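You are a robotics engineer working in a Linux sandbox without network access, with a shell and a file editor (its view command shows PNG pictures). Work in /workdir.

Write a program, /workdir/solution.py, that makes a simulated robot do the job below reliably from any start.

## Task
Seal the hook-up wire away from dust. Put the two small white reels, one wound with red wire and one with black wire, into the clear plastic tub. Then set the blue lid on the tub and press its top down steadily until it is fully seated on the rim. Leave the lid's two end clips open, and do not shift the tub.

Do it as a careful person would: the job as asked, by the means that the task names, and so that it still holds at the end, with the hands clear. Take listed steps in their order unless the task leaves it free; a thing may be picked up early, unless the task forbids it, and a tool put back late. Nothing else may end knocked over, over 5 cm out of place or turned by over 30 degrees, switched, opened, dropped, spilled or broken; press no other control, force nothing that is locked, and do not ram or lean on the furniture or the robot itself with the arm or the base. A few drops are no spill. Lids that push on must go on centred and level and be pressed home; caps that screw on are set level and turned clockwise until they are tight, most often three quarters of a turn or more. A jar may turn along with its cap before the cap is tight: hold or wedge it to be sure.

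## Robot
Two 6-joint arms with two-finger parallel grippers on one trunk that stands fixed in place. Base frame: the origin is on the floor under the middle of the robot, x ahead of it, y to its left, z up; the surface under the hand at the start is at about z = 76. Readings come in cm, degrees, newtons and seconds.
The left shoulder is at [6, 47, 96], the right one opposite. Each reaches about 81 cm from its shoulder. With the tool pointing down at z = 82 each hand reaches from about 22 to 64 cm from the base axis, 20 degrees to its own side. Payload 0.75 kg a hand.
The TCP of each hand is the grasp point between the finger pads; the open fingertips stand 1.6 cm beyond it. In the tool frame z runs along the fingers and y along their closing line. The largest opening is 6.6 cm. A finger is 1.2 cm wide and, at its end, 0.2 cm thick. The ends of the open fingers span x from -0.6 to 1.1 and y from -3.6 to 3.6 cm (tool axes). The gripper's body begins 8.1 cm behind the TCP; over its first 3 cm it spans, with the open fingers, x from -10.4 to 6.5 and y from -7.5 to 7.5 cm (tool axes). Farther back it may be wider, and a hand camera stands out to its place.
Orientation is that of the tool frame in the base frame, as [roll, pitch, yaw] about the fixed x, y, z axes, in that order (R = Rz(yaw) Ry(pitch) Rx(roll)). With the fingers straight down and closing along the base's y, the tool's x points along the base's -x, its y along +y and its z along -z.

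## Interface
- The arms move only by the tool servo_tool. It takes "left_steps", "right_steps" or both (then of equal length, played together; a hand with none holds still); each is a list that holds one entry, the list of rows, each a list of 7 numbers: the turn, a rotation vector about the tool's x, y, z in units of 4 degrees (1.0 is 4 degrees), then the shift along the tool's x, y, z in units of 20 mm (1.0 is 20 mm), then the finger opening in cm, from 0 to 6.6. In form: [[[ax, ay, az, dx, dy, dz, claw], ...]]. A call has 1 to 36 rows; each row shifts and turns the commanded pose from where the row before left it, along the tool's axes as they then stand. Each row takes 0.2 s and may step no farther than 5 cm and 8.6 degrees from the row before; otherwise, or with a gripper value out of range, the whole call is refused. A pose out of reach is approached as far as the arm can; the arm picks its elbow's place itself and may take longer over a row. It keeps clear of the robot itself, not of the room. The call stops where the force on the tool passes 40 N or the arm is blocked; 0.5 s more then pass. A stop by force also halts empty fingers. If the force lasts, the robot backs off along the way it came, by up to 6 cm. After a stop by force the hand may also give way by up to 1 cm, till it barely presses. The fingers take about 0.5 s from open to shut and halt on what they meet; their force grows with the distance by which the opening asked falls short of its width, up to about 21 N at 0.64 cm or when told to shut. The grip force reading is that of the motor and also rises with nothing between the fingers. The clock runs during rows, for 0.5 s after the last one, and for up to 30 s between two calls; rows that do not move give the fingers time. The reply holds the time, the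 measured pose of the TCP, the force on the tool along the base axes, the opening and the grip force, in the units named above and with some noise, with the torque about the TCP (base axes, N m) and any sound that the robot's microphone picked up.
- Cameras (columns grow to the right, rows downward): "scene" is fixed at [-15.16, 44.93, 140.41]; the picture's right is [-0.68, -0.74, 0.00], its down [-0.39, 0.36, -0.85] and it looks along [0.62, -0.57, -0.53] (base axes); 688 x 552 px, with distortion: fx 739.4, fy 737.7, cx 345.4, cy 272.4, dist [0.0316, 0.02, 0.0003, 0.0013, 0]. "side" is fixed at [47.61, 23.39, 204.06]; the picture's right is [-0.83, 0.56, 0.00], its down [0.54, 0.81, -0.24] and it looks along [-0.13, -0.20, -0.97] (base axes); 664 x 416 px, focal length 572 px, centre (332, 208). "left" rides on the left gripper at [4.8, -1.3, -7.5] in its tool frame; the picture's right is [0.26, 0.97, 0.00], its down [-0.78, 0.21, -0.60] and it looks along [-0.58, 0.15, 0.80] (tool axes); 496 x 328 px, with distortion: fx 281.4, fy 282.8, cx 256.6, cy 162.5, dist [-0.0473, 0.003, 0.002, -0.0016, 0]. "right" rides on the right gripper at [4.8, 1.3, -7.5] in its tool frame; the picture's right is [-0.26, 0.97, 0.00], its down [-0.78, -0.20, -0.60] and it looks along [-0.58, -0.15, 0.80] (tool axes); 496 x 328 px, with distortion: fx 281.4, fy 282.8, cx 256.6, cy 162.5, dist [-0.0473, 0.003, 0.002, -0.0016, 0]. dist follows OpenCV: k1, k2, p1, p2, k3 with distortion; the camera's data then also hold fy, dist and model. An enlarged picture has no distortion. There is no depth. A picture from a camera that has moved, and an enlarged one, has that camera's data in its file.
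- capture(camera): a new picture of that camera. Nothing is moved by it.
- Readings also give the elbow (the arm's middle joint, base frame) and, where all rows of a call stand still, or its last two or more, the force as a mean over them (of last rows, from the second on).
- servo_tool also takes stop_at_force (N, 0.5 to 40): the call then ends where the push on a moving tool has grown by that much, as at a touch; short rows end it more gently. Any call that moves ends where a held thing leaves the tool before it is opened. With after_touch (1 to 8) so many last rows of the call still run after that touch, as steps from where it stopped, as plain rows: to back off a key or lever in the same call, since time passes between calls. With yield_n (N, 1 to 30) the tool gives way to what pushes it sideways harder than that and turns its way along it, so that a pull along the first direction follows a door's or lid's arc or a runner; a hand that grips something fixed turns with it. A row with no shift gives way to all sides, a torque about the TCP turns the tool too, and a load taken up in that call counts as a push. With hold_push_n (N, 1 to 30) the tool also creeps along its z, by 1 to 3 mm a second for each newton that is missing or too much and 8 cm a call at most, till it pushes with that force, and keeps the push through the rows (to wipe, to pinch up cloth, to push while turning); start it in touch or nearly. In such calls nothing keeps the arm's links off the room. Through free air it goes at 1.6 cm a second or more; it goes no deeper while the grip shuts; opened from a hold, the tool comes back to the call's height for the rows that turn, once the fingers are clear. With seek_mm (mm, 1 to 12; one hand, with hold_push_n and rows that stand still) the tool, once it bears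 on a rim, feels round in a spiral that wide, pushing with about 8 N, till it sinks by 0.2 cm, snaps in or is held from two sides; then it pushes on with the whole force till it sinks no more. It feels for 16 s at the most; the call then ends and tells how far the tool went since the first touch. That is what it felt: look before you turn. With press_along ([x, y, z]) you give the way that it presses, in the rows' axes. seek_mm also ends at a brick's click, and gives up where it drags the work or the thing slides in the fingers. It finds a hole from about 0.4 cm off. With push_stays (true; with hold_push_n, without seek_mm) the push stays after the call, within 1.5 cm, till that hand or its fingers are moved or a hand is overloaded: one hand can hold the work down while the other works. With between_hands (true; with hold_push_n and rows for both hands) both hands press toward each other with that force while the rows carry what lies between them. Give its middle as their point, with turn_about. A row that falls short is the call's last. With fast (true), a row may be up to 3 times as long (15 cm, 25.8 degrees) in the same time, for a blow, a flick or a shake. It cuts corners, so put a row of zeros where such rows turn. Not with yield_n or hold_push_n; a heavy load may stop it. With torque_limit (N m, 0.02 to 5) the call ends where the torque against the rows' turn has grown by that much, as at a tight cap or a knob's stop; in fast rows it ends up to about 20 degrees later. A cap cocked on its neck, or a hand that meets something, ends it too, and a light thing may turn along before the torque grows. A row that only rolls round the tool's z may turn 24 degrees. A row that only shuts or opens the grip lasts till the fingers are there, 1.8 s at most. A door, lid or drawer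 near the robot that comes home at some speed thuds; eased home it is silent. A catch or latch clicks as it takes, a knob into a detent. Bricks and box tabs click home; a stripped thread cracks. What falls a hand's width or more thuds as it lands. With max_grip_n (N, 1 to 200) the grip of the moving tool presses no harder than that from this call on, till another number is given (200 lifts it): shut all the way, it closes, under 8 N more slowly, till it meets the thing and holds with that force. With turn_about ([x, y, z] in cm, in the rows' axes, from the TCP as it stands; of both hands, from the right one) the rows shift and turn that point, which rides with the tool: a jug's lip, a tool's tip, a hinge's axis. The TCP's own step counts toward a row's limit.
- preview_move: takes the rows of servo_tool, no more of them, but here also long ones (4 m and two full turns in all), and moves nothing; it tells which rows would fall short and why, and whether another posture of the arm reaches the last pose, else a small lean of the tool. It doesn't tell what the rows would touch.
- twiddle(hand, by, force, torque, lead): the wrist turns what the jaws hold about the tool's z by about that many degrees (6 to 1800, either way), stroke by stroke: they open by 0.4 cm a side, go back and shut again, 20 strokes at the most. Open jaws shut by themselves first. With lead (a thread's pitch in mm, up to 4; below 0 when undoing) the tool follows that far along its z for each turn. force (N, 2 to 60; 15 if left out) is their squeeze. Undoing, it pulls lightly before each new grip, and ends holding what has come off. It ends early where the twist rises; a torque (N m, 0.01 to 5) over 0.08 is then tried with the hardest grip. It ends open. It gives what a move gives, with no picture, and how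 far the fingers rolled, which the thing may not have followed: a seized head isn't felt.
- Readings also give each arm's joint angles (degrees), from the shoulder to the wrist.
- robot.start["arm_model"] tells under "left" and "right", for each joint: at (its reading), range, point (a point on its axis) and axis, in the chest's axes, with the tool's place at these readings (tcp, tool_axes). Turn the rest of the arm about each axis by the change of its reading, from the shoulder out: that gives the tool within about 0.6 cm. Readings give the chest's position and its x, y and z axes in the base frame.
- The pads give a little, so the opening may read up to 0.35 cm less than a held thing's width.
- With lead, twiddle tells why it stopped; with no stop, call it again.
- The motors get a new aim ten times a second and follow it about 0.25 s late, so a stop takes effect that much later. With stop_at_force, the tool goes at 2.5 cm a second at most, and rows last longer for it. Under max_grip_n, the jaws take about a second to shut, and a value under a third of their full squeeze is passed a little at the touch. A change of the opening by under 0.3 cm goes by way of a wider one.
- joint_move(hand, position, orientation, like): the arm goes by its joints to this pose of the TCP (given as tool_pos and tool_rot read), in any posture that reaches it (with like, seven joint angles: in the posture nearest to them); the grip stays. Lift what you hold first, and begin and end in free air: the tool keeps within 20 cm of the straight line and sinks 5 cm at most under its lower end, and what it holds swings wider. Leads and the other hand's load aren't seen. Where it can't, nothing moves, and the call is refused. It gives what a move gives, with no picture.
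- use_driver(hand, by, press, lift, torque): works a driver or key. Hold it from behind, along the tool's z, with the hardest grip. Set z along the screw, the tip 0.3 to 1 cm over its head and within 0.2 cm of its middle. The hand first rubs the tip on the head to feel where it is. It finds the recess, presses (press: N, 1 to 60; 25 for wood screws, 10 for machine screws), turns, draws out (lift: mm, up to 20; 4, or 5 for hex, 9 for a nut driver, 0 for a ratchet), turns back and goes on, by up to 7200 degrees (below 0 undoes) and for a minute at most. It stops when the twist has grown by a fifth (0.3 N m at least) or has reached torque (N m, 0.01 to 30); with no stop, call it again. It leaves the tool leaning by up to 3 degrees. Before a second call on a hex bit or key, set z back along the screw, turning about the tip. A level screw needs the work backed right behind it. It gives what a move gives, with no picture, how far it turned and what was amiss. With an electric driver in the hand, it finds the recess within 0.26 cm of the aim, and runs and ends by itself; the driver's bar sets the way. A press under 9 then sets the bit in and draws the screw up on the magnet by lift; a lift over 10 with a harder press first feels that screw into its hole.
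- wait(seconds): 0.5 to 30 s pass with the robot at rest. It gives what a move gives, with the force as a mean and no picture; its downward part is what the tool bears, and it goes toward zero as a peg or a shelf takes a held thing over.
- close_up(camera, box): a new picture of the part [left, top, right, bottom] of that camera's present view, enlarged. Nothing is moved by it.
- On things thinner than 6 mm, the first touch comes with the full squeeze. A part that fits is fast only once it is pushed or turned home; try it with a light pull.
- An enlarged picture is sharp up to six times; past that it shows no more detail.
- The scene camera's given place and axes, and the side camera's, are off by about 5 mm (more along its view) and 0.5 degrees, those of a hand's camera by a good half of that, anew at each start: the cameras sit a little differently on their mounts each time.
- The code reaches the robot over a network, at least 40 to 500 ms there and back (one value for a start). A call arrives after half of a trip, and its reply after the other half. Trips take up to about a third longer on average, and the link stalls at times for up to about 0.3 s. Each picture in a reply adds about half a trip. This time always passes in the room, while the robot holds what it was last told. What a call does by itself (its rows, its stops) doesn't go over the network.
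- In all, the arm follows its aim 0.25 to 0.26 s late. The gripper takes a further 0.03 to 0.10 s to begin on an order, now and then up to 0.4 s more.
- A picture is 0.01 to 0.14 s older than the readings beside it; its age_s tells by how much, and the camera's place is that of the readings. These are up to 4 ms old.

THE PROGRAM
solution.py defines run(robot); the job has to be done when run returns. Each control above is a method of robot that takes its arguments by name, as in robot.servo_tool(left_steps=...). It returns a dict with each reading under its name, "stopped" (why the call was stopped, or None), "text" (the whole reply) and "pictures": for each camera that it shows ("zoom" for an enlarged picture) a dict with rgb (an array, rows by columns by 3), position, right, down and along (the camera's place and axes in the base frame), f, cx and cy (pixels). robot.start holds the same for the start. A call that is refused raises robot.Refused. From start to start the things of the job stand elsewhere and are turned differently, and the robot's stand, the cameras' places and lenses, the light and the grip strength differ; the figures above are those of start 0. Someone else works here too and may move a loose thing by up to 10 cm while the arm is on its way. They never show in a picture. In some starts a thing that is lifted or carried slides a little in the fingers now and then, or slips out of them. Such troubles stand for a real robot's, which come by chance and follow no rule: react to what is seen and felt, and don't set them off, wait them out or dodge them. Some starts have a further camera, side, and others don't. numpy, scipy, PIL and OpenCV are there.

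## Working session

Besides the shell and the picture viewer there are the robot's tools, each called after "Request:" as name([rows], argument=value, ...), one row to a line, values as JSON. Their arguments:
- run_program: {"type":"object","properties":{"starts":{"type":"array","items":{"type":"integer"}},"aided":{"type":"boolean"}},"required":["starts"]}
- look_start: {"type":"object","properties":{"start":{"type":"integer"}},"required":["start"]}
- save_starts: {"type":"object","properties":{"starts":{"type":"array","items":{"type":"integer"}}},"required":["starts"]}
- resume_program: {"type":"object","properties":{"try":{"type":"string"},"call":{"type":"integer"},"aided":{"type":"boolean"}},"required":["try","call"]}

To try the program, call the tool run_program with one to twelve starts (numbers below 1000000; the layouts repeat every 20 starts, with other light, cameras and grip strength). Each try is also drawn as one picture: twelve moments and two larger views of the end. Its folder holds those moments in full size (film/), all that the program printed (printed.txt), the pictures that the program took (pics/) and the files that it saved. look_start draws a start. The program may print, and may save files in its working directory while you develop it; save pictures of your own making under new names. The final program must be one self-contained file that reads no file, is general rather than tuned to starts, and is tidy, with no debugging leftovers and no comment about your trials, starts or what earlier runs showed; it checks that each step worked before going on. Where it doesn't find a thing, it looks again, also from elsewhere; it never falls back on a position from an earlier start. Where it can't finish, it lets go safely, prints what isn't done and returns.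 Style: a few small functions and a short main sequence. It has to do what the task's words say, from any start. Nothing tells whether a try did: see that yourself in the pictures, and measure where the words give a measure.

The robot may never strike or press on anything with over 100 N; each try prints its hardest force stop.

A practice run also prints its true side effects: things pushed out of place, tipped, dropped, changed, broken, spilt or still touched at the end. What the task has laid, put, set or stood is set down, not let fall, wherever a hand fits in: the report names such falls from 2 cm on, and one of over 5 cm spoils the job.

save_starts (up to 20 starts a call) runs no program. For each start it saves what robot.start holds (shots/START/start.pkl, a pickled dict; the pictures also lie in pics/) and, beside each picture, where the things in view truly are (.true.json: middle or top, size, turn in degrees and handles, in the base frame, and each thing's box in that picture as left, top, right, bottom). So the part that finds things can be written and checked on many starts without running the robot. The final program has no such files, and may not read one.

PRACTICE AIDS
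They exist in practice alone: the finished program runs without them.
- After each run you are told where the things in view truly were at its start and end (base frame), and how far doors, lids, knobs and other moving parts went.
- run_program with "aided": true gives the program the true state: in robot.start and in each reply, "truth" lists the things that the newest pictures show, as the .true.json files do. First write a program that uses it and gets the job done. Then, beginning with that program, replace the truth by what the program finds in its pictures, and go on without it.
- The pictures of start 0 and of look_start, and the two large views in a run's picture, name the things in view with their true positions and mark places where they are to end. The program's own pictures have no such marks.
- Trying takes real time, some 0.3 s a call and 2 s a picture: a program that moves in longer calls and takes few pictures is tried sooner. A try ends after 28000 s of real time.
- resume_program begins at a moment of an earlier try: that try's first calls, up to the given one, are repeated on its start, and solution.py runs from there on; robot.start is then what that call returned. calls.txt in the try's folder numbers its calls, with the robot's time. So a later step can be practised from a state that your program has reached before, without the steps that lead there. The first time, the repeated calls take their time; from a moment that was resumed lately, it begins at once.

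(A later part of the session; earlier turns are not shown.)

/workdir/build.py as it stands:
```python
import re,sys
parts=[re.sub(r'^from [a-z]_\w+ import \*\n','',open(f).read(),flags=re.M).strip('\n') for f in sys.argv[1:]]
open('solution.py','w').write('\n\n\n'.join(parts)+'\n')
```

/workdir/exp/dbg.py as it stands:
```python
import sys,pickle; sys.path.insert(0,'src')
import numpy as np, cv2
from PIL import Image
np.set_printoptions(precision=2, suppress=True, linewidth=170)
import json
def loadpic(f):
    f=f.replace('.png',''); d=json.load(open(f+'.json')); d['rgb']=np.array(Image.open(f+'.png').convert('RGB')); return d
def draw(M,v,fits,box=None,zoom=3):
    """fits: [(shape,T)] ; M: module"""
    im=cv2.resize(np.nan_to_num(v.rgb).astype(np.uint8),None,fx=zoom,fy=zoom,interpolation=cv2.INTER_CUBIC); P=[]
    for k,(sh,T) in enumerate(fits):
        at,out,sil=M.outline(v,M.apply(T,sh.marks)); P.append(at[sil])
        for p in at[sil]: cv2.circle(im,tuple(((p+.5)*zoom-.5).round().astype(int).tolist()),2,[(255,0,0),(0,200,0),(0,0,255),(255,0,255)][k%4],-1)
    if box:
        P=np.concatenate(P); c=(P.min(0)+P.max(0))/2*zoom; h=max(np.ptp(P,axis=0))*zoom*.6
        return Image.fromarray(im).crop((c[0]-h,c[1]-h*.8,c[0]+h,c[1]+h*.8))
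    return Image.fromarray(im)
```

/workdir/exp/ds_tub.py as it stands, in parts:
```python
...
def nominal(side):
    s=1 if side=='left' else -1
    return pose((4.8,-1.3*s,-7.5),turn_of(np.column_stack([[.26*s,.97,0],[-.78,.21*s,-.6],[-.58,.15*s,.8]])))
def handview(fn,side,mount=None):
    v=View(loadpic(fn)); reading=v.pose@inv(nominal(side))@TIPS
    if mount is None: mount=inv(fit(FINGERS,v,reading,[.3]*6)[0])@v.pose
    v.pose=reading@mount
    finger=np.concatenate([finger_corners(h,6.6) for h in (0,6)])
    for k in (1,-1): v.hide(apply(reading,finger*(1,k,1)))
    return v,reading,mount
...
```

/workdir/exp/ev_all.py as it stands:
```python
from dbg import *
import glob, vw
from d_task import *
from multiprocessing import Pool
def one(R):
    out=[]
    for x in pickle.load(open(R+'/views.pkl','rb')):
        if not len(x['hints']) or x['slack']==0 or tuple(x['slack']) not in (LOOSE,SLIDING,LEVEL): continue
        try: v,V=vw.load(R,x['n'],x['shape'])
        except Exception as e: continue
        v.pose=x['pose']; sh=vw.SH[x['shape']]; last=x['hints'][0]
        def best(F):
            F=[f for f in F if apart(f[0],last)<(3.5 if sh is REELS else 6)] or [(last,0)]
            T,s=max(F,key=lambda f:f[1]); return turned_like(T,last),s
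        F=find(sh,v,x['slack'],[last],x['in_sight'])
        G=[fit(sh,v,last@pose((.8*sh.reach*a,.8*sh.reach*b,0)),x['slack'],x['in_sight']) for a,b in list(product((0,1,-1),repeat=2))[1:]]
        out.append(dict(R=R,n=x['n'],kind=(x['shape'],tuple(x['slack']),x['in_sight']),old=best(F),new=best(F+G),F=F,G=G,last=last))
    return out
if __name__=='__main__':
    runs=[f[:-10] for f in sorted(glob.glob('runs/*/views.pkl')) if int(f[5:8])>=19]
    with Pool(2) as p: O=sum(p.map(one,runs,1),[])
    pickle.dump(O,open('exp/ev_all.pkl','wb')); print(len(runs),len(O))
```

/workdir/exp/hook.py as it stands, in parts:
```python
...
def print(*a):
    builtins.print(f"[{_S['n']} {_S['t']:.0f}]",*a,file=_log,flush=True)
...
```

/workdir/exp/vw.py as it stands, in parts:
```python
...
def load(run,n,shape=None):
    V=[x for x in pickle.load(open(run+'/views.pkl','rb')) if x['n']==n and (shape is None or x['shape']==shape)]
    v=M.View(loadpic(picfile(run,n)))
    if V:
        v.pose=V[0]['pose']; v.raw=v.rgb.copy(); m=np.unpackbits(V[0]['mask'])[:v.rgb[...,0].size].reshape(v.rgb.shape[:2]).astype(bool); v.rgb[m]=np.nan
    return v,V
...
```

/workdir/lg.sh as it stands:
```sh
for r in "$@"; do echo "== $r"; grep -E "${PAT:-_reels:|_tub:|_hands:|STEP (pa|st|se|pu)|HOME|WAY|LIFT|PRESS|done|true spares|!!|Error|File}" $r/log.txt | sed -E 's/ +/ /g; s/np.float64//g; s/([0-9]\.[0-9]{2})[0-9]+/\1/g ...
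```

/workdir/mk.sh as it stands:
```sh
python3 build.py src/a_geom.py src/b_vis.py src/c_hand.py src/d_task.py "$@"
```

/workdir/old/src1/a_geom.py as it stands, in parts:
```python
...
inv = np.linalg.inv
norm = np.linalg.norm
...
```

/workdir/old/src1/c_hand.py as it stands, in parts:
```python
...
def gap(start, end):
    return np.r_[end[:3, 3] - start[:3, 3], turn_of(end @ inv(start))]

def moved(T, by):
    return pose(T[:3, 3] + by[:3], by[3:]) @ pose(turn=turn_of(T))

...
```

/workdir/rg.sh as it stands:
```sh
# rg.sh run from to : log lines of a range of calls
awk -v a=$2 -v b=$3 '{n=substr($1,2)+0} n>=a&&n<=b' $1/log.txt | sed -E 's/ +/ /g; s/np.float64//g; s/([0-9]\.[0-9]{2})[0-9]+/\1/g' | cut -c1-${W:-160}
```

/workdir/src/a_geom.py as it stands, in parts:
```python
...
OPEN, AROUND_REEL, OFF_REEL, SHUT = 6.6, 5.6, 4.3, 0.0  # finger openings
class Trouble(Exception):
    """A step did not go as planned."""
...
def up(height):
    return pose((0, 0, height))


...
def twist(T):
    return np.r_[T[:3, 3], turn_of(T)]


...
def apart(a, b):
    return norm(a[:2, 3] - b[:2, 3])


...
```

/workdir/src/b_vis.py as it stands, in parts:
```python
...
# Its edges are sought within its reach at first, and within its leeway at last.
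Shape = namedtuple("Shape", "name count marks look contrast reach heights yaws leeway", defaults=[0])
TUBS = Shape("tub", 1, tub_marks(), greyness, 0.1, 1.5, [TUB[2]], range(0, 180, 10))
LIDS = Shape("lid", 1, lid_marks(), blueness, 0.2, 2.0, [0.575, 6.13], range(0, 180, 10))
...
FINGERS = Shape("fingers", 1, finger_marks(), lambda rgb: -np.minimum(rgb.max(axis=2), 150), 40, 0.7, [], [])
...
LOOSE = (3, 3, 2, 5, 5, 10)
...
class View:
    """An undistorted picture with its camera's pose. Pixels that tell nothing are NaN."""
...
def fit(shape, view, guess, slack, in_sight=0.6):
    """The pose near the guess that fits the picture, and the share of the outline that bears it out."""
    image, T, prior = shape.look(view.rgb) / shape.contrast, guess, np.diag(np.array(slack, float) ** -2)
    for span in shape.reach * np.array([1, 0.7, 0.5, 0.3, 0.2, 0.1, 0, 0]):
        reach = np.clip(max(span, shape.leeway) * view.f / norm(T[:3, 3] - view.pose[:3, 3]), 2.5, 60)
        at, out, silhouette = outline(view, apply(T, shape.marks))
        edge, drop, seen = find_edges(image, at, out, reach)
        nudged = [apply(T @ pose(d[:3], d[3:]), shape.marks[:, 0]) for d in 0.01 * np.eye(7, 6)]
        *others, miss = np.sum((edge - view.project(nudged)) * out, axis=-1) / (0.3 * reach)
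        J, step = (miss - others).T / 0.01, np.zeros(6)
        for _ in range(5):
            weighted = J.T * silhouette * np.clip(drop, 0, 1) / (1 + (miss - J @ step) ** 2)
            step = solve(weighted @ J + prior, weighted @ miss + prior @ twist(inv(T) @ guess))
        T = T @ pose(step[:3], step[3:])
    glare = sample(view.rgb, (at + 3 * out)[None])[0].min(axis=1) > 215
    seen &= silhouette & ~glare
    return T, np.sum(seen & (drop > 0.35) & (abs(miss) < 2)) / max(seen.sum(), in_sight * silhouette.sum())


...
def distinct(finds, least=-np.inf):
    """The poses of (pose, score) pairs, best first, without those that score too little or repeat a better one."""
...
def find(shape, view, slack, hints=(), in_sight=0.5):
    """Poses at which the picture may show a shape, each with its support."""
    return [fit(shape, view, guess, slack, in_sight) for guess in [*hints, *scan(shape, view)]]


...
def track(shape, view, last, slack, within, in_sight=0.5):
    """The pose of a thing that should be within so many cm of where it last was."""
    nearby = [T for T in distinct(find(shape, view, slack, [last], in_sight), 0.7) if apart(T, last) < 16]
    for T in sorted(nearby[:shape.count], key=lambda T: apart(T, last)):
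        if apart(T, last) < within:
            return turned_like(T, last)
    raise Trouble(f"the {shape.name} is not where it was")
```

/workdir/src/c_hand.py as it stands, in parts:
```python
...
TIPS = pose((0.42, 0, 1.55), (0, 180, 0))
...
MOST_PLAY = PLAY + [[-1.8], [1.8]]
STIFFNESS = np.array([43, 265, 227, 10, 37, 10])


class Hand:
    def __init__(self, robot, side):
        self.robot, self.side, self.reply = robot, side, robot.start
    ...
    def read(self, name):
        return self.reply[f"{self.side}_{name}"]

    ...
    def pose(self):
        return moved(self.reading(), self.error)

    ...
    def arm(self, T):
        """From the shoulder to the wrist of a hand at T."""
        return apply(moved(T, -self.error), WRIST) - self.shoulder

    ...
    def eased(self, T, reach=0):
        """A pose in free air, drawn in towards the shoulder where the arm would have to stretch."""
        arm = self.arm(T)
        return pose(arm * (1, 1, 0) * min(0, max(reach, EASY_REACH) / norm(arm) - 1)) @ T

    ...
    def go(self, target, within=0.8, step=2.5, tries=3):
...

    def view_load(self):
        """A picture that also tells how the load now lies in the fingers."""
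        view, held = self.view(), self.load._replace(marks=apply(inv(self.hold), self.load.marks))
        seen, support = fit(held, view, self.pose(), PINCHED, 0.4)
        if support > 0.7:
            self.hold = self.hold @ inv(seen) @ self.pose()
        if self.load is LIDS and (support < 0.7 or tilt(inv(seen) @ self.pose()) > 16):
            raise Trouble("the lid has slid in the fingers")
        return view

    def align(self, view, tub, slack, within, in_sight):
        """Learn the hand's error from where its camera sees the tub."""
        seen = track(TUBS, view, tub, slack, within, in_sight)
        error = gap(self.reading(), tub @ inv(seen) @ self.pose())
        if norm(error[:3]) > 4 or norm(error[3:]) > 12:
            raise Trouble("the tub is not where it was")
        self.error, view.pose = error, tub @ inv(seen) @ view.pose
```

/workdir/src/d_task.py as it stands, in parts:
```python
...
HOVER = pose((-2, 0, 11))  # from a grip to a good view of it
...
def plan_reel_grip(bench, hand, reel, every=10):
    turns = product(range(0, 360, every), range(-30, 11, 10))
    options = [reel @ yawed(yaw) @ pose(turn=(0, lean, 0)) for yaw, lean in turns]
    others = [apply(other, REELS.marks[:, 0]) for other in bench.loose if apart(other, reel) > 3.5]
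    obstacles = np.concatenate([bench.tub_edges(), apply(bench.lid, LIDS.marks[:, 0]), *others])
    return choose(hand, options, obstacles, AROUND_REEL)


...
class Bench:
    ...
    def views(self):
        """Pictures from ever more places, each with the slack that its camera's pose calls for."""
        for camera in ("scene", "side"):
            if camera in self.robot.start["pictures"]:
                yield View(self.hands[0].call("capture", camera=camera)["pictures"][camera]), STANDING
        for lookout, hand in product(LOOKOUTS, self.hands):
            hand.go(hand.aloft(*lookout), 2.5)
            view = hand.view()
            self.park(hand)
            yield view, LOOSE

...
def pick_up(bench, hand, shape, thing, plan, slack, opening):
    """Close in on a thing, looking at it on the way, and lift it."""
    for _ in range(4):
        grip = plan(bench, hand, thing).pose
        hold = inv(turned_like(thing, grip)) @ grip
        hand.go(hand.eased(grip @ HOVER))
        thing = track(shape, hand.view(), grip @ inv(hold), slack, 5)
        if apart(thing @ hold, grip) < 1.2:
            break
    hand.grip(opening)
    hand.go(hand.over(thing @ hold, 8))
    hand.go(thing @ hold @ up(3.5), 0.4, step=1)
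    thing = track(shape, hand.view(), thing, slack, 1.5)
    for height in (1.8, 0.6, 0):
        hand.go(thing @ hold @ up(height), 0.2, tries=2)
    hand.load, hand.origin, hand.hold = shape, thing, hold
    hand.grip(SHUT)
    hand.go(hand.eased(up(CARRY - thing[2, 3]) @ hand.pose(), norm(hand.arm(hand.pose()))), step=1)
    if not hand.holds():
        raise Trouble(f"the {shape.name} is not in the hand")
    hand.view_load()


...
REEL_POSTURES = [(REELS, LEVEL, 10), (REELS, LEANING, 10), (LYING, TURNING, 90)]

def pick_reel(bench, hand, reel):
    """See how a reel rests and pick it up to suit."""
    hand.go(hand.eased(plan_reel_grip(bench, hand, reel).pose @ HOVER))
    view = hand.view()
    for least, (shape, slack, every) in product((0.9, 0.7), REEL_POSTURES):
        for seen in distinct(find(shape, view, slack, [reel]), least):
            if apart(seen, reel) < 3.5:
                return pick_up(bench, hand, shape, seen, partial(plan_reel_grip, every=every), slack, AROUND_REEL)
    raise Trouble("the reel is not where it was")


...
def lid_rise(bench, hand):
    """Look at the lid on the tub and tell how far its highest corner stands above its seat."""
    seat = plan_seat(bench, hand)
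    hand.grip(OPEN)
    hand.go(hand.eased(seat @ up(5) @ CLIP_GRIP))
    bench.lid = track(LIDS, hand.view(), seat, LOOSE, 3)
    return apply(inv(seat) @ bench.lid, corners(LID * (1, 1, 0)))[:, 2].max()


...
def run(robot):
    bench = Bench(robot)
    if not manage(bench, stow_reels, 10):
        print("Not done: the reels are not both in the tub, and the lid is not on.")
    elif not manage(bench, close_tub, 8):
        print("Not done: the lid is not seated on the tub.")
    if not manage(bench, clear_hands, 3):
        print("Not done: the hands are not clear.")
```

View /workdir/pics/a.png

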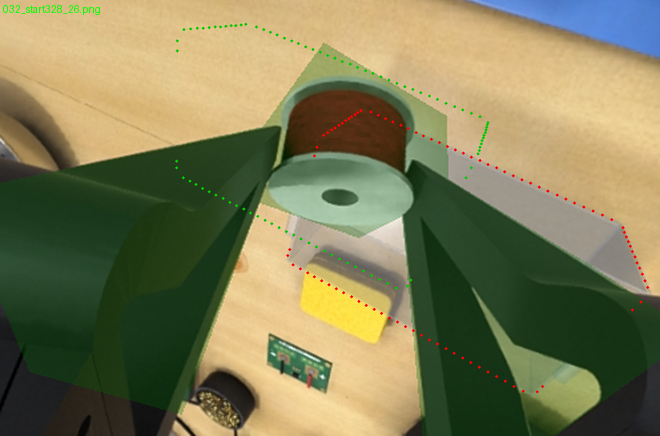

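```bash
cd /workdir && python3 - <<'E'
def sub(f,a,b):
    s=open(f).read(); assert s.count(a)==1,(f,a,s.count(a)); open(f,'w').write(s.replace(a,b))
sub('src/b_vis.py','''    nearby = [T for T in distinct(find(shape, view, slack, [last], in_sight), 0.7) if apart(T, last) < 16]
''','''    hints = [last @ pose(0.8 * shape.reach * np.array([x, y, 0])) for x, y in product((0, 1, -1), repeat=2)]
    nearby = [T for T in distinct(find(shape, view, slack, hints, in_sight), 0.7) if apart(T, last) < 16]
''')
sub('src/c_hand.py','''STIFFNESS = np.array([43, 265, 227, 10, 37, 10])
''','''STIFFNESS = np.array([43, 265, 227, 10, 37, 10])
# From a hand's pose to others from which it can look again.
ASIDE = [pose((-2, 2 * side, 3), (0, 0, -12 * side)) for side in (1, -1)]
HIGHER = [up(2), up(4)]
''')
sub('src/c_hand.py','''    def view_load(self):
''','''    def look(self, see, elsewhere=ASIDE):
        """What a function sees in the hand's view or, failing that, in its views from elsewhere."""
        start = self.pose()
        for offset in elsewhere:
            with suppress(Trouble):
                return see(self.view())
            self.go(self.eased(start @ offset, norm(self.arm(start))), step=1)
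        return see(self.view())

    def view_load(self):
''')
sub('src/c_hand.py','''        """Learn the hand's error from where its camera sees the tub."""
''','''        """Learn the hand's error from where its camera sees the tub, and give back the view set right."""
''')
sub('src/c_hand.py','norm(error[3:]) > 12','norm(error[3:]) > 15')
sub('src/c_hand.py','''        self.error, view.pose = error, tub @ inv(seen) @ view.pose
''','''        self.error, view.pose = error, tub @ inv(seen) @ view.pose
        return view
''')
D='src/d_task.py'
sub(D,'''    view = hand.view()
    hand.align(view, bench.tub, LOOSE, 6, 0.3)
''','''    view = hand.look(lambda view: hand.align(view, bench.tub, LOOSE, 6, 0.3))
''')
sub(D,'thing = track(shape, hand.view(), grip @ inv(hold), slack, 5)','thing = hand.look(lambda view: track(shape, view, grip @ inv(hold), slack, 5))')
sub(D,'thing = track(shape, hand.view(), thing, slack, 1.5)','thing = hand.look(lambda view: track(shape, view, thing, slack, 1.5), HIGHER)')
sub(D,'bench.lid = track(LIDS, hand.view(), seat, LOOSE, 3)','bench.lid = hand.look(lambda view: track(LIDS, view, seat, LOOSE, 3))')
sub(D,'''def pick_reel(bench, hand, reel):
    """See how a reel rests and pick it up to suit."""
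    hand.go(hand.eased(plan_reel_grip(bench, hand, reel).pose @ HOVER))
    view = hand.view()
    for least, (shape, slack, every) in product((0.9, 0.7), REEL_POSTURES):
        for seen in distinct(find(shape, view, slack, [reel]), least):
            if apart(seen, reel) < 3.5:
                return pick_up(bench, hand, shape, seen, partial(plan_reel_grip, every=every), slack, AROUND_REEL)
    raise Trouble("the reel is not where it was")
''','''def reel_posture(reel, view):
    for least, (shape, slack, every) in product((0.9, 0.7), REEL_POSTURES):
        for seen in distinct(find(shape, view, slack, [reel]), least):
            if apart(seen, reel) < 3.5:
                return seen, shape, slack, every
    raise Trouble("the reel is not where it was")


def pick_reel(bench, hand, reel):
    """See how a reel rests and pick it up to suit."""
    hand.go(hand.eased(plan_reel_grip(bench, hand, reel).pose @ HOVER))
    seen, shape, slack, every = hand.look(partial(reel_posture, reel))
    pick_up(bench, hand, shape, seen, partial(plan_reel_grip, every=every), slack, AROUND_REEL)
''')
E
sed -i 's/shape\.look(/shape.image(/g; s/"name count marks look contrast/"name count marks image contrast/; s/^# A shape.s look is an image that is higher on the shape than beside it, by about its contrast\./# A shape'"'"'s image of a picture is higher on the shape than beside it, by about its contrast./' src/b_vis.py; grep -n "look\|\.image\|image of" src/b_vis.py
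cat > exp/ev_tub2.py <<'E'
from ds_tub import *
def one(d):
    v,reading,_=handview(d['fn'],d['side'],d['mount']); rng=np.random.default_rng(abs(hash(d['fn']))%1000)
    B=track(TUBS,v,d['tub'],LOOSE,6,.3); b=fit(TUBS,v,B,LOOSE,.3)[1]; out=[]
    for _ in range(3):
        g=moved(d['tub'],rng.normal(size=6)*(1.2,1.2,0,0,0,2))
        old=max(find(TUBS,v,LOOSE,[g],.3),key=lambda f:f[1])[0]
        try: new=norm(gap(track(TUBS,v,g,LOOSE,8,.3),B)[:3])
        except Trouble: new=99
        out.append((norm(gap(old,B)[:3]),new))
    return d['fn'],b,out
if __name__=='__main__':
    with Pool(2) as p: O=p.map(one,pickle.load(open('exp/ds_tub.pkl','rb')))
    print('lowest',sorted((round(b,2),f[5:]) for f,b,_ in O)[:4],[(f[5:],round(b,2)) for f,b,_ in O if '810' in f or '818' in f])
    A=np.array([o[2] for o in O]).reshape(-1,2); print(len(A),'wrong old/new',(A>.3).sum(0))
    for f,b,o in O:
        if max(x[1] for x in o)>.3: print(f,b,np.array(o).T)
E
export OMP_NUM_THREADS=1; time python3 exp/ev_tub2.py
```

```text
79:# A shape's image of a picture is higher on the shape than beside it, by about its contrast.
153:    image, T, prior = shape.image(view.rgb) / shape.contrast, guess, np.diag(np.array(slack, float) ** -2)
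177:    image, guesses = cv2.GaussianBlur(shape.image(view.rgb), (3, 3), 0) / shape.contrast, []
lowest [(np.float64(0.9), '029_start531/pics/048_right.png'), (np.float64(0.91), '036_start811/pics/071_right.png'), (np.float64(0.92), '025_start203/pics/047_left.png'), (np.float64(0.92), '033_start718/pics/009_left.png')] [('036_start810/pics/046_left.png', np.float64(0.99)), ('036_start810/pics/009_right.png', np.float64(1.0)), ('036_start818/pics/009_left.png', np.float64(0.94))]
366 wrong old/new [7 0]
real	7m19.058s
user	13m23.573s
sys	0m33.293s
```

```bash
cd /workdir
cat > exp/ev_fin.py <<'E'
from ds_tub import *
def one(d):
    side=d['side']; out=[]
    for fn in sorted(glob.glob(os.path.dirname(d['fn'])+f'/*_{side}.png')):
        v=View(loadpic(fn)); reading=v.pose@inv(nominal(side))@TIPS
        F,s=fit(FINGERS,v,reading,[.3]*6); out.append((fn,s,twist(inv(reading)@F)))
    first=out[1]; good=np.array([o[2] for o in out if o[1]>.88 and o is not first]).reshape(-1,6)
    near=good[np.argsort([np.sort(norm(good[:,:3]-g[:3],axis=1))[:3].sum() for g in good])[0]] if len(good) else np.full(6,9.)
    return first[0][5:],first[1],first[2][:3],(first[2]-near)[:3],len(good)
if __name__=='__main__':
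    with Pool(2) as p: O=p.map(one,pickle.load(open('exp/ds_tub.pkl','rb')))
    print(np.percentile([o[1] for o in O],[0,2,5,10,50]),np.std([o[2] for o in O],axis=0),np.mean([o[2] for o in O],axis=0))
    for o in sorted(O,key=lambda o:-norm(o[3]))[:8]+sorted(O,key=lambda o:o[1])[:4]: print(o[0],round(o[1],2),*o[2:])
E
export OMP_NUM_THREADS=1; time python3 exp/ev_fin.py
cat > exp/blind.py <<'E'
# practice only: discard the first (and every other time the second) view of each look, to exercise the other viewpoints
_look=Hand.look; _B={'k':0}
def _lk(s,see,elsewhere=ASIDE):
    _B['k']+=1; left=[1+(_B['k']*7//5)%2]
    def blind(view):
        try: r=see(view)
        except Trouble as t: print('LOOK FAILED',left,t); raise
        if left[0]: left[0]-=1; print('LOOK discarded'); raise Trouble('discarded')
        return r
    return _look(s,blind,elsewhere)
Hand.look=_lk
E
sh mk.sh exp/hook.py exp/blind.py
```

```text
[0.86 0.92 0.93 0.95 1.  ] [0.26 0.17 0.31] [ 0.09 -0.03  0.09]
029_start534/pics/047_right.png 1.0 [-0.12  0.27  0.32] [-0.02  0.    0.1 ] 15
036_start818/pics/009_left.png 1.0 [ 0.1  -0.16  0.26] [-0.04 -0.01  0.09] 16
029_start531/pics/009_left.png 1.0 [ 0.42  0.05 -0.43] [ 0.01  0.01 -0.1 ] 2
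035_start808/pics/009_left.png 1.0 [ 0.1  -0.2  -0.05] [-0.03 -0.01  0.08] 13
033_start708/pics/009_left.png 1.0 [ 0.22 -0.31 -0.26] [-0.03 -0.01  0.07] 12
036_start816/pics/046_left.png 0.96 [-0.04 -0.05  0.21] [-0.03 -0.    0.06] 13
033_start717/pics/073_left.png 1.0 [ 0.29 -0.19 -0.12] [-0.02  0.    0.06] 14
026_start214/pics/009_left.png 1.0 [ 0.01 -0.43  0.05] [ 0.01  0.01 -0.06] 5
036_start815/pics/009_right.png 0.86 [ 0.07 -0.15  0.27] [ 0.01  0.   -0.05] 3
026_start215/pics/009_right.png 0.89 [-0.16 -0.25  0.11] [ 0.01  0.   -0.02] 3
026_start212/pics/009_right.png 0.91 [ 0.8  -0.21 -0.18] [ 0.01 -0.   -0.06] 3
029_start535/pics/009_right.png 0.93 [0.14 0.22 0.12] [ 0.01  0.   -0.05] 4
real	0m39.994s
user	1m12.926s
sys	0m2.199s
```

Request:
run_program(starts=[810,808,814,802], aided=true)

```text
start 810: the program ran to its end; ended at 422 s after 213 calls; force stops 0; side effects: none; picture: runs/037_start810/film.png
truly, at the start (base frame, cm): red wire reel middle [42.5, -21.9, 77.2], turned -91.0 degrees; spares tub middle [47.8, 2.0, 79.0], turned 99.0 degrees; black wire reel middle [41.7, 17.9, 77.2], turned -93.0 degrees; right lid clip middle [32.0, -4.5, 76.7], turned to 99.9 degrees (shut 0.0, open 100.0); tub lid middle [32.0, 5.0, 76.3], turned -90.0 degrees; left lid clip middle [32.0, 14.5, 76.7], turned to 99.9 degrees (shut 0.0, open 100.0); sponge middle [57.5, 2.5, 76.9]; fourth propeller nut middle [55.5, 42.8, 86.9], turned -90.0 degrees; steel washer middle [60.5, -33.4, 77.5], turned -90.0 degrees; transmitter bind button middle [62.4, 15.7, 80.2], slid to -0.0 (shut 0.0, open 0.2)
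truly, at the end (base frame, cm): red wire reel middle [50.1, -2.7, 77.4], turned -68.0 degrees; spares tub middle [47.7, 1.7, 79.0], turned 99.0 degrees; black wire reel middle [48.7, 1.9, 77.4], turned -35.0 degrees; fourth propeller nut middle [55.5, 42.8, 86.9], turned -90.0 degrees; fourth motor middle [55.5, 42.8, 83.4], turned to 0.0 degrees (shut 0.0, open 360.0); left lid clip middle [46.3, 11.1, 82.3], turned to 100.0 degrees (shut 0.0, open 100.0); right lid clip middle [49.1, -7.6, 82.3], turned to 100.0 degrees (shut 0.0, open 100.0); steel washer middle [60.5, -33.4, 77.5], turned -90.0 degrees; steel parts dish middle [62.5, -34.0, 78.1], turned -90.0 degrees
truly, parts that move: right lid clip turns from 0 (shut) to 100 (open) degrees: 99.9 at the start, 99.9 to 100 on the way, 100 at the end; left lid clip turns from 0 (shut) to 100 (open) degrees: 99.9 at the start, 98 to 100 on the way, 100 at the end; transmitter bind button slides from 0 (shut) to 2 (open) mm: -0 at the start, -0 to -0 on the way, -0 at the end; fourth motor turns from 0 (shut) to 360 (open) degrees: 0 at the start, 0 to 0 on the way, 0 at the end; yaw stick turns from -26 (shut) to 26 (open) degrees: 0 at the start, 0 to 0 on the way, 0 at the end; throttle stick turns from -26 (shut) to 26 (open) degrees: -26 at the start, -26 to -26 on the way, -26 at the end; red arming switch turns from -22 (shut) to 22 (open) degrees: -22 at the start, -22 to -22 on the way, -22 at the end; transmitter power switch turns from -22 (shut) to 22 (open) degrees: -22 at the start, -22 to -22 on the way, -22 at the end

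start 808: the program ran to its end; ended at 346 s after 173 calls; force stops 0; side effects: none; picture: runs/037_start808/film.png
truly, at the start (base frame, cm): red wire reel middle [68.3, 44.4, 77.2], turned -48.0 degrees; spares tub middle [61.3, 59.5, 79.0], turned 134.0 degrees; black wire reel middle [45.3, 76.2, 77.2], turned 83.0 degrees; tub lid middle [47.4, 54.4, 76.3], turned -45.0 degrees; left lid clip middle [40.7, 61.2, 76.7], turned to 99.9 degrees (shut 0.0, open 100.0); right lid clip middle [54.1, 47.7, 76.7], turned to 99.9 degrees (shut 0.0, open 100.0)
truly, at the end (base frame, cm): red wire reel middle [60.1, 59.9, 77.4], turned -31.0 degrees; spares tub middle [61.4, 59.5, 79.0], turned 135.0 degrees; black wire reel middle [65.1, 56.1, 77.4], turned 89.0 degrees
truly, parts that move: left lid clip turns from 0 (shut) to 100 (open) degrees: 99.9 at the start, 98 to 100 on the way, 100 at the end; right lid clip turns from 0 (shut) to 100 (open) degrees: 99.9 at the start, 99.9 to 100 on the way, 100 at the end; transmitter bind button slides from 0 (shut) to 2 (open) mm: -0 at the start, -0 to -0 on the way, -0 at the end; yaw stick turns from -26 (shut) to 26 (open) degrees: 0 at the start, 0 to 0 on the way, 0 at the end; transmitter power switch turns from -22 (shut) to 22 (open) degrees: -22 at the start, -22 to -22 on the way, -22 at the end; red arming switch turns from -22 (shut) to 22 (open) degrees: -22 at the start, -22 to -22 on the way, -22 at the end; throttle stick turns from -26 (shut) to 26 (open) degrees: -26 at the start, -26 to -26 on the way, -26 at the end; fourth motor turns from 0 (shut) to 360 (open) degrees: 0 at the start, 0 to 0 on the way, 0 at the end

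start 814: the program ran to its end; ended at 673 s after 386 calls; force stops 0; side effects: none; picture: runs/037_start814/film.png
truly, at the start (base frame, cm): red wire reel middle [41.0, -15.6, 77.2], turned -107.0 degrees; spares tub middle [52.0, -6.2, 79.0], turned 96.0 degrees; black wire reel middle [51.4, 16.8, 77.2], turned 146.0 degrees; left lid clip middle [37.0, 9.5, 76.7], turned to 99.9 degrees (shut 0.0, open 100.0); right lid clip middle [37.0, -9.5, 76.7], turned to 99.9 degrees (shut 0.0, open 100.0); tub lid middle [37.0, 0.0, 76.3], turned -90.0 degrees
truly, at the end (base frame, cm): red wire reel middle [54.0, -7.3, 77.4], turned -134.0 degrees; spares tub middle [51.9, -5.7, 79.0], turned 97.0 degrees; black wire reel middle [52.5, -0.7, 77.4], turned 123.0 degrees; fourth propeller nut middle [60.5, 37.8, 86.9], turned -90.0 degrees; fourth motor middle [60.5, 37.8, 83.4], turned to 0.0 degrees (shut 0.0, open 360.0); right lid clip middle [53.0, -15.1, 82.3], turned to 100.0 degrees (shut 0.0, open 100.0); tub lid middle [51.8, -5.7, 81.9], turned -83.0 degrees
truly, parts that move: left lid clip turns from 0 (shut) to 100 (open) degrees: 99.9 at the start, 99.9 to 100 on the way, 100 at the end; right lid clip turns from 0 (shut) to 100 (open) degrees: 99.9 at the start, 98 to 100 on the way, 100 at the end; fourth motor turns from 0 (shut) to 360 (open) degrees: 0 at the start, 0 to 0 on the way, 0 at the end; transmitter bind button slides from 0 (shut) to 2 (open) mm: -0 at the start, -0 to -0 on the way, -0 at the end; yaw stick turns from -26 (shut) to 26 (open) degrees: 0 at the start, 0 to 0 on the way, 0 at the end; red arming switch turns from -22 (shut) to 22 (open) degrees: -22 at the start, -22 to -22 on the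 way, -22 at the end; throttle stick turns from -26 (shut) to 26 (open) degrees: -26 at the start, -26 to -26 on the way, -26 at the end; transmitter power switch turns from -22 (shut) to 22 (open) degrees: -22 at the start, -22 to -22 on the way, -22 at the end

start 802: the program ran to its end; ended at 390 s after 237 calls; force stops 0; side effects: none; picture: runs/037_start802/film.png
truly, at the start (base frame, cm): red wire reel middle [45.7, -17.8, 77.2], turned -17.0 degrees; spares tub middle [46.5, 7.6, 79.0], turned -179.0 degrees; black wire reel middle [30.3, 19.8, 77.2], turned 77.0 degrees; right lid clip middle [32.0, -9.5, 76.7], turned to 99.9 degrees (shut 0.0, open 100.0); tub lid middle [32.0, 0.0, 76.3], turned -90.0 degrees; left lid clip middle [32.0, 9.5, 76.7], turned to 99.9 degrees (shut 0.0, open 100.0); fourth propeller nut middle [55.5, 37.8, 86.9], turned -90.0 degrees; fourth motor middle [55.5, 37.8, 83.4], turned to 0.0 degrees (shut 0.0, open 360.0); sponge middle [57.5, -2.5, 76.9]; red arming switch middle [63.6, 22.9, 81.4], turned to -22.0 degrees (shut -22.0, open 22.0); transmitter bind button middle [62.4, 10.7, 80.2], slid to -0.0 (shut 0.0, open 0.2)
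truly, at the end (base frame, cm): red wire reel middle [52.0, 7.9, 77.4], turned -140.0 degrees; spares tub middle [46.6, 7.6, 79.0], turned -179.0 degrees; black wire reel middle [45.1, 7.3, 77.4], turned 17.0 degrees; fourth propeller nut middle [55.5, 37.8, 86.9], turned -90.0 degrees; fourth motor middle [55.5, 37.8, 83.4], turned to 0.0 degrees (shut 0.0, open 360.0); left lid clip middle [37.1, 7.4, 82.3], turned to 100.0 degrees (shut 0.0, open 100.0); tub lid middle [46.6, 7.6, 82.0], turned 1.0 degrees; radio module middle [61.9, 54.5, 84.4], turned -40.0 degrees; red arming switch middle [63.6, 22.9, 81.4], turned to -22.0 degrees (shut -22.0, open 22.0); steel parts dish middle [62.5, -39.0, 78.1], turned -90.0 degrees
truly, parts that move: right lid clip turns from 0 (shut) to 100 (open) degrees: 99.9 at the start, 99.9 to 100 on the way, 100 at the end; left lid clip turns from 0 (shut) to 100 (open) degrees: 99.9 at the start, 98 to 100 on the way, 100 at the end; fourth motor turns from 0 (shut) to 360 (open) degrees: 0 at the start, 0 to 0 on the way, 0 at the end; red arming switch turns from -22 (shut) to 22 (open) degrees: -22 at the start, -22 to -22 on the way, -22 at the end; transmitter bind button slides from 0 (shut) to 2 (open) mm: -0 at the start, -0 to -0 on the way, -0 at the end; yaw stick turns from -26 (shut) to 26 (open) degrees: 0 at the start, 0 to 0 on the way, 0 at the end; throttle stick turns from -26 (shut) to 26 (open) degrees: -26 at the start, -26 to -26 on the way, -26 at the end; transmitter power switch turns from -22 (shut) to 22 (open) degrees: -22 at the start, -22 to -22 on the way, -22 at the end
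```

```bash
cd /workdir && sh mk.sh && for s in 810 808 802; do echo == $s; grep -E "FAILED|stow_reels:|close_tub:|Not done|cpu|HOME|snap" runs/037_start$s/log.txt | sed -E 's/ +/ /g' | cut -c1-150; done; echo == 814;  grep -E "FAILED|stow_reels:|close_tub:|Not done|cpu|HOME|snap|STEP|true spares" runs/037_start814/log.txt | sed -E 's/ +/ /g' | cut -c1-150
```

```text
== 810
[197 381] HOME [ 0.36 -0.03 0.06 -0.14 -0.36 -0.48] T[ 0. 0. -0.1] yaw 0 tilt 0 [81.6, 82.3]
[202 393] !! ['heard: snap'] [-5.2, 6.3, 9.1]
[212 416] HOME [ 0.35 -0.03 0.04 0.5 -0.63 -0.67] T[0. 0. 0.] yaw 0 tilt 0 [81.6, 82.3]
[213 422] cpu 80.86640818699999
== 808
[155 302] HOME [ 0.06 0.17 -0.01 -0.02 -0.02 1.04] T[-0.1 -0.1 -0.1] yaw -1 tilt 0 [81.6, 82.3]
[160 313] !! ['heard: snap'] [-4.6, 1.3, 12.7]
[172 340] HOME [ 0.01 0.14 0. -0.03 -0.11 1.02] T[0. 0. 0.] yaw 0 tilt 0 [81.6, 82.3]
[173 346] cpu 59.618484408
== 802
[70 114] LOOK FAILED [2] the reel is not where it was
[72 116] LOOK FAILED [2] the reel is not where it was
[74 118] LOOK FAILED [2] the reel is not where it was
[74 118] stow_reels: the reel is not where it was
[221 355] HOME [ 0.16 0.03 -0.03 0.59 -0.35 -0.02] T[ 0.1 0.1 -0.1] yaw 0 tilt 0 [81.6, 82.3]
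[226 366] !! ['heard: snap'] [6.0, -5.7, 12.5]
[236 385] HOME [ 0.15 -0.05 0.02 0.62 -0.29 -0.05] T[-0. 0. 0.] yaw 0 tilt 0 [81.6, 82.3]
[237 390] cpu 76.34099433200001
== 814
[0 0] true spares tub [52. -6.2 79. 96. 0. ]
[5 7] STEP pass_reel left
[48 80] STEP stow_reel right
[79 134] stow_reels: stopped in row 10 (right hand): the held thing left the tool; the commanded pose is now the measured one
[85 141] STEP stow_reel right
[103 175] LOOK FAILED [1] the reel is not where it was
[105 178] LOOK FAILED [1] the reel is not where it was
[107 180] LOOK FAILED [1] the reel is not where it was
[107 180] stow_reels: the reel is not where it was
[113 187] STEP stow_reel right
[141 237] stow_reels: stopped in row 11 (right hand): the held thing left the tool; the commanded pose is now the measured one
[147 245] STEP stow_reel right
[177 301] stow_reels: stopped in row 13 (right hand): the held thing left the tool; the commanded pose is now the measured one
[182 307] STEP stow_reel right
[213 365] stow_reels: stopped in row 13 (right hand): the held thing left the tool; the commanded pose is now the measured one
[218 372] STEP stow_reel right
[257 442] true spares tub [52. -5.8 79. 96. 0. ]
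[267 458] STEP stow_reel right
[318 540] STEP set_lid right
[359 616] true spares tub [52. -5.6 79. 97. 0. ]
[361 619] !! ['heard: snap'] [-18.7, -10.7, -1.8]
[362 621] STEP lid_rise right
[368 630] HOME [ 0.5 0.03 0.06 -0.21 -0.02 0.29] T[ 0.1 -0. -0.1] yaw 0 tilt 0 [81.6, 82.3]
[368 630] STEP press_lid right
[375 646] true spares tub [52. -5.7 79. 97. 0. ]
[376 649] true spares tub [51.9 -5.8 79. 97. 0. ]
[377 651] true spares tub [51.8 -5.8 79. 97. 0. ]
[378 657] true spares tub [51.9 -5.7 79. 97. 0. ]
[379 659] STEP lid_rise right
[385 668] HOME [ 0.37 0.1 0.14 -0.27 -0.02 0.28] T[ 0. 0.1 -0.1] yaw 0 tilt 0 [81.6, 82.3]
[386 673] cpu 155.81446494099998
```

```bash
cd /workdir && W=170 sh rg.sh runs/037_start814 44 262 | grep -E "true (black|red|tub)|grip right (0|4)|HELD|stow_reels|!!|go short" | cut -c1-150; tr '\n' ';' < runs/037_start814/calls.txt | grep -oE "(7[6-9]|13[89]|14[01]) [0-9.]+ s [a-z_]+" | head -8
```

```text
[78 132] grip right 0.0 3.66 [ 40.64 -16.07 77.42 0.36 -0.5 30.13]
[79 134] !! ['stopped in row 10 (right hand): the held thing left the tool; the commanded pose is now the measured one'] [5.4, 4.0, 5.1]
[79 134] stow_reels: stopped in row 10 (right hand): the held thing left the tool; the commanded pose is now the measured one
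[102 175] true red wire reel [ 41.5 -20.5 77.2 -106. 0. ]
[104 178] true red wire reel [ 42. -25.3 77.2 -106. 0. ]
[107 180] stow_reels: the reel is not where it was
[140 234] grip right 0.0 3.66 [36.67 -0.59 77.6 0.23 -9.97 -0.28]
[141 237] !! ['stopped in row 11 (right hand): the held thing left the tool; the commanded pose is now the measured one'] [4.1, 6.0, 5.3]
[141 237] stow_reels: stopped in row 11 (right hand): the held thing left the tool; the commanded pose is now the measured one
[172 292] go short 2 0.2 [ 0. 0.15 0.29 0.26 -0.12 0.17] [ 35.73 -0.74 79.54 -0.15 -10.17 -0.01]
[176 297] grip right 0.0 3.66 [ 36.07 -0.73 77.6 -0.01 -10.24 0.08]
[177 301] true black wire reel [ 35.7 3.2 77.9 162. 0. ]
[177 301] !! ['stopped in row 13 (right hand): the held thing left the tool; the commanded pose is now the measured one'] [7.1, 11.7, 4.2]
[177 301] stow_reels: stopped in row 13 (right hand): the held thing left the tool; the commanded pose is now the measured one
[208 356] go short 2 0.2 [-0.11 -0.21 -0.19 -0.37 0.18 -0.03] [ 34.75 2.14 79.37 -0.27 -20.3 0.05]
[212 361] grip right 0.0 3.63 [ 35.35 2.18 77.58 -0.36 -20.28 0.22]
[213 365] !! ['stopped in row 13 (right hand): the held thing left the tool; the commanded pose is now the measured one'] [1.2, 3.7, 1.2]
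[213 365] stow_reels: stopped in row 13 (right hand): the held thing left the tool; the commanded pose is now the measured one
[247 424] true black wire reel [ 36.9 4.2 77.9 140. 0. ]
[247 424] grip right 0.0 3.66 [ 36.67 3.28 77.58 3.51 -20.02 19.71]
[248 427] true black wire reel [ 37.1 4.1 87. 140. 0. ]
[249 427] HELD reel 1.00 [ 0.1 -0. -0.21 -1.09 -0.37 0.9 ]
[250 430] true black wire reel [ 46. -10.4 88. 132. 26. ]
[251 430] HELD reel 1.00 [-0.05 -0. 0.02 -0.41 -1.95 -0.03]
[252 433] true black wire reel [ 51.9 -4.7 86.7 130. 24. ]
[253 435] true black wire reel [ 52.3 -3.4 84. 130. 24. ]
[254 437] true black wire reel [ 52.7 -2. 81.4 130. 23. ]
[255 438] true black wire reel [ 53. -1.2 79.8 130. 23. ]
[257 442] true black wire reel [ 52.7 -0.7 77.4 123. 0. ]
[257 442] grip right 4.3 4.28 [52.28 -1.44 78.7 24.89 -8.79 6.78]
76 128.5 s servo_tool
77 130.1 s servo_tool
78 131.8 s servo_tool
79 134.3 s servo_tool
138 231.5 s servo_tool
139 232.5 s servo_tool
140 234.1 s servo_tool
141 236.7 s servo_tool
```

```bash
cd /workdir && sed -i 's/manage(bench, stow_reels, 10)/manage(bench, stow_reels, 15)/; s/manage(bench, close_tub, 8)/manage(bench, close_tub, 10)/' src/d_task.py && sh mk.sh && cp solution.py exp/sol_v5.py && awk 'length>120' solution.py; diff solution.py exp/sol_v4.py | grep '^<'
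```

```text
< # A shape's image of a picture is higher on the shape than beside it, by about its contrast.
< Shape = namedtuple("Shape", "name count marks image contrast reach heights yaws leeway", defaults=[0])
<     image, T, prior = shape.image(view.rgb) / shape.contrast, guess, np.diag(np.array(slack, float) ** -2)
<     image, guesses = cv2.GaussianBlur(shape.image(view.rgb), (3, 3), 0) / shape.contrast, []
<     hints = [last @ pose(0.8 * shape.reach * np.array([x, y, 0])) for x, y in product((0, 1, -1), repeat=2)]
<     nearby = [T for T in distinct(find(shape, view, slack, hints, in_sight), 0.7) if apart(T, last) < 16]
< # From a hand's pose to others from which it can look again.
< ASIDE = [pose((-2, 2 * side, 3), (0, 0, -12 * side)) for side in (1, -1)]
< HIGHER = [up(2), up(4)]
<     def look(self, see, elsewhere=ASIDE):
<         """What a function sees in the hand's view or, failing that, in its views from elsewhere."""
<         start = self.pose()
<         for offset in elsewhere:
<             with suppress(Trouble):
<                 return see(self.view())
<             self.go(self.eased(start @ offset, norm(self.arm(start))), step=1)
<         return see(self.view())
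< 
<         """Learn the hand's error from where its camera sees the tub, and give back the view set right."""
<         if norm(error[:3]) > 4 or norm(error[3:]) > 15:
<         return view
<     view = hand.look(lambda view: hand.align(view, bench.tub, LOOSE, 6, 0.3))
<         thing = hand.look(lambda view: track(shape, view, grip @ inv(hold), slack, 5))
<     thing = hand.look(lambda view: track(shape, view, thing, slack, 1.5), HIGHER)
< def reel_posture(reel, view):
<                 return seen, shape, slack, every
< def pick_reel(bench, hand, reel):
<     """See how a reel rests and pick it up to suit."""
<     hand.go(hand.eased(plan_reel_grip(bench, hand, reel).pose @ HOVER))
<     seen, shape, slack, every = hand.look(partial(reel_posture, reel))
<     pick_up(bench, hand, shape, seen, partial(plan_reel_grip, every=every), slack, AROUND_REEL)
< 
< 
<     bench.lid = hand.look(lambda view: track(LIDS, view, seat, LOOSE, 3))
<     if not manage(bench, stow_reels, 15):
<     elif not manage(bench, close_tub, 10):
```

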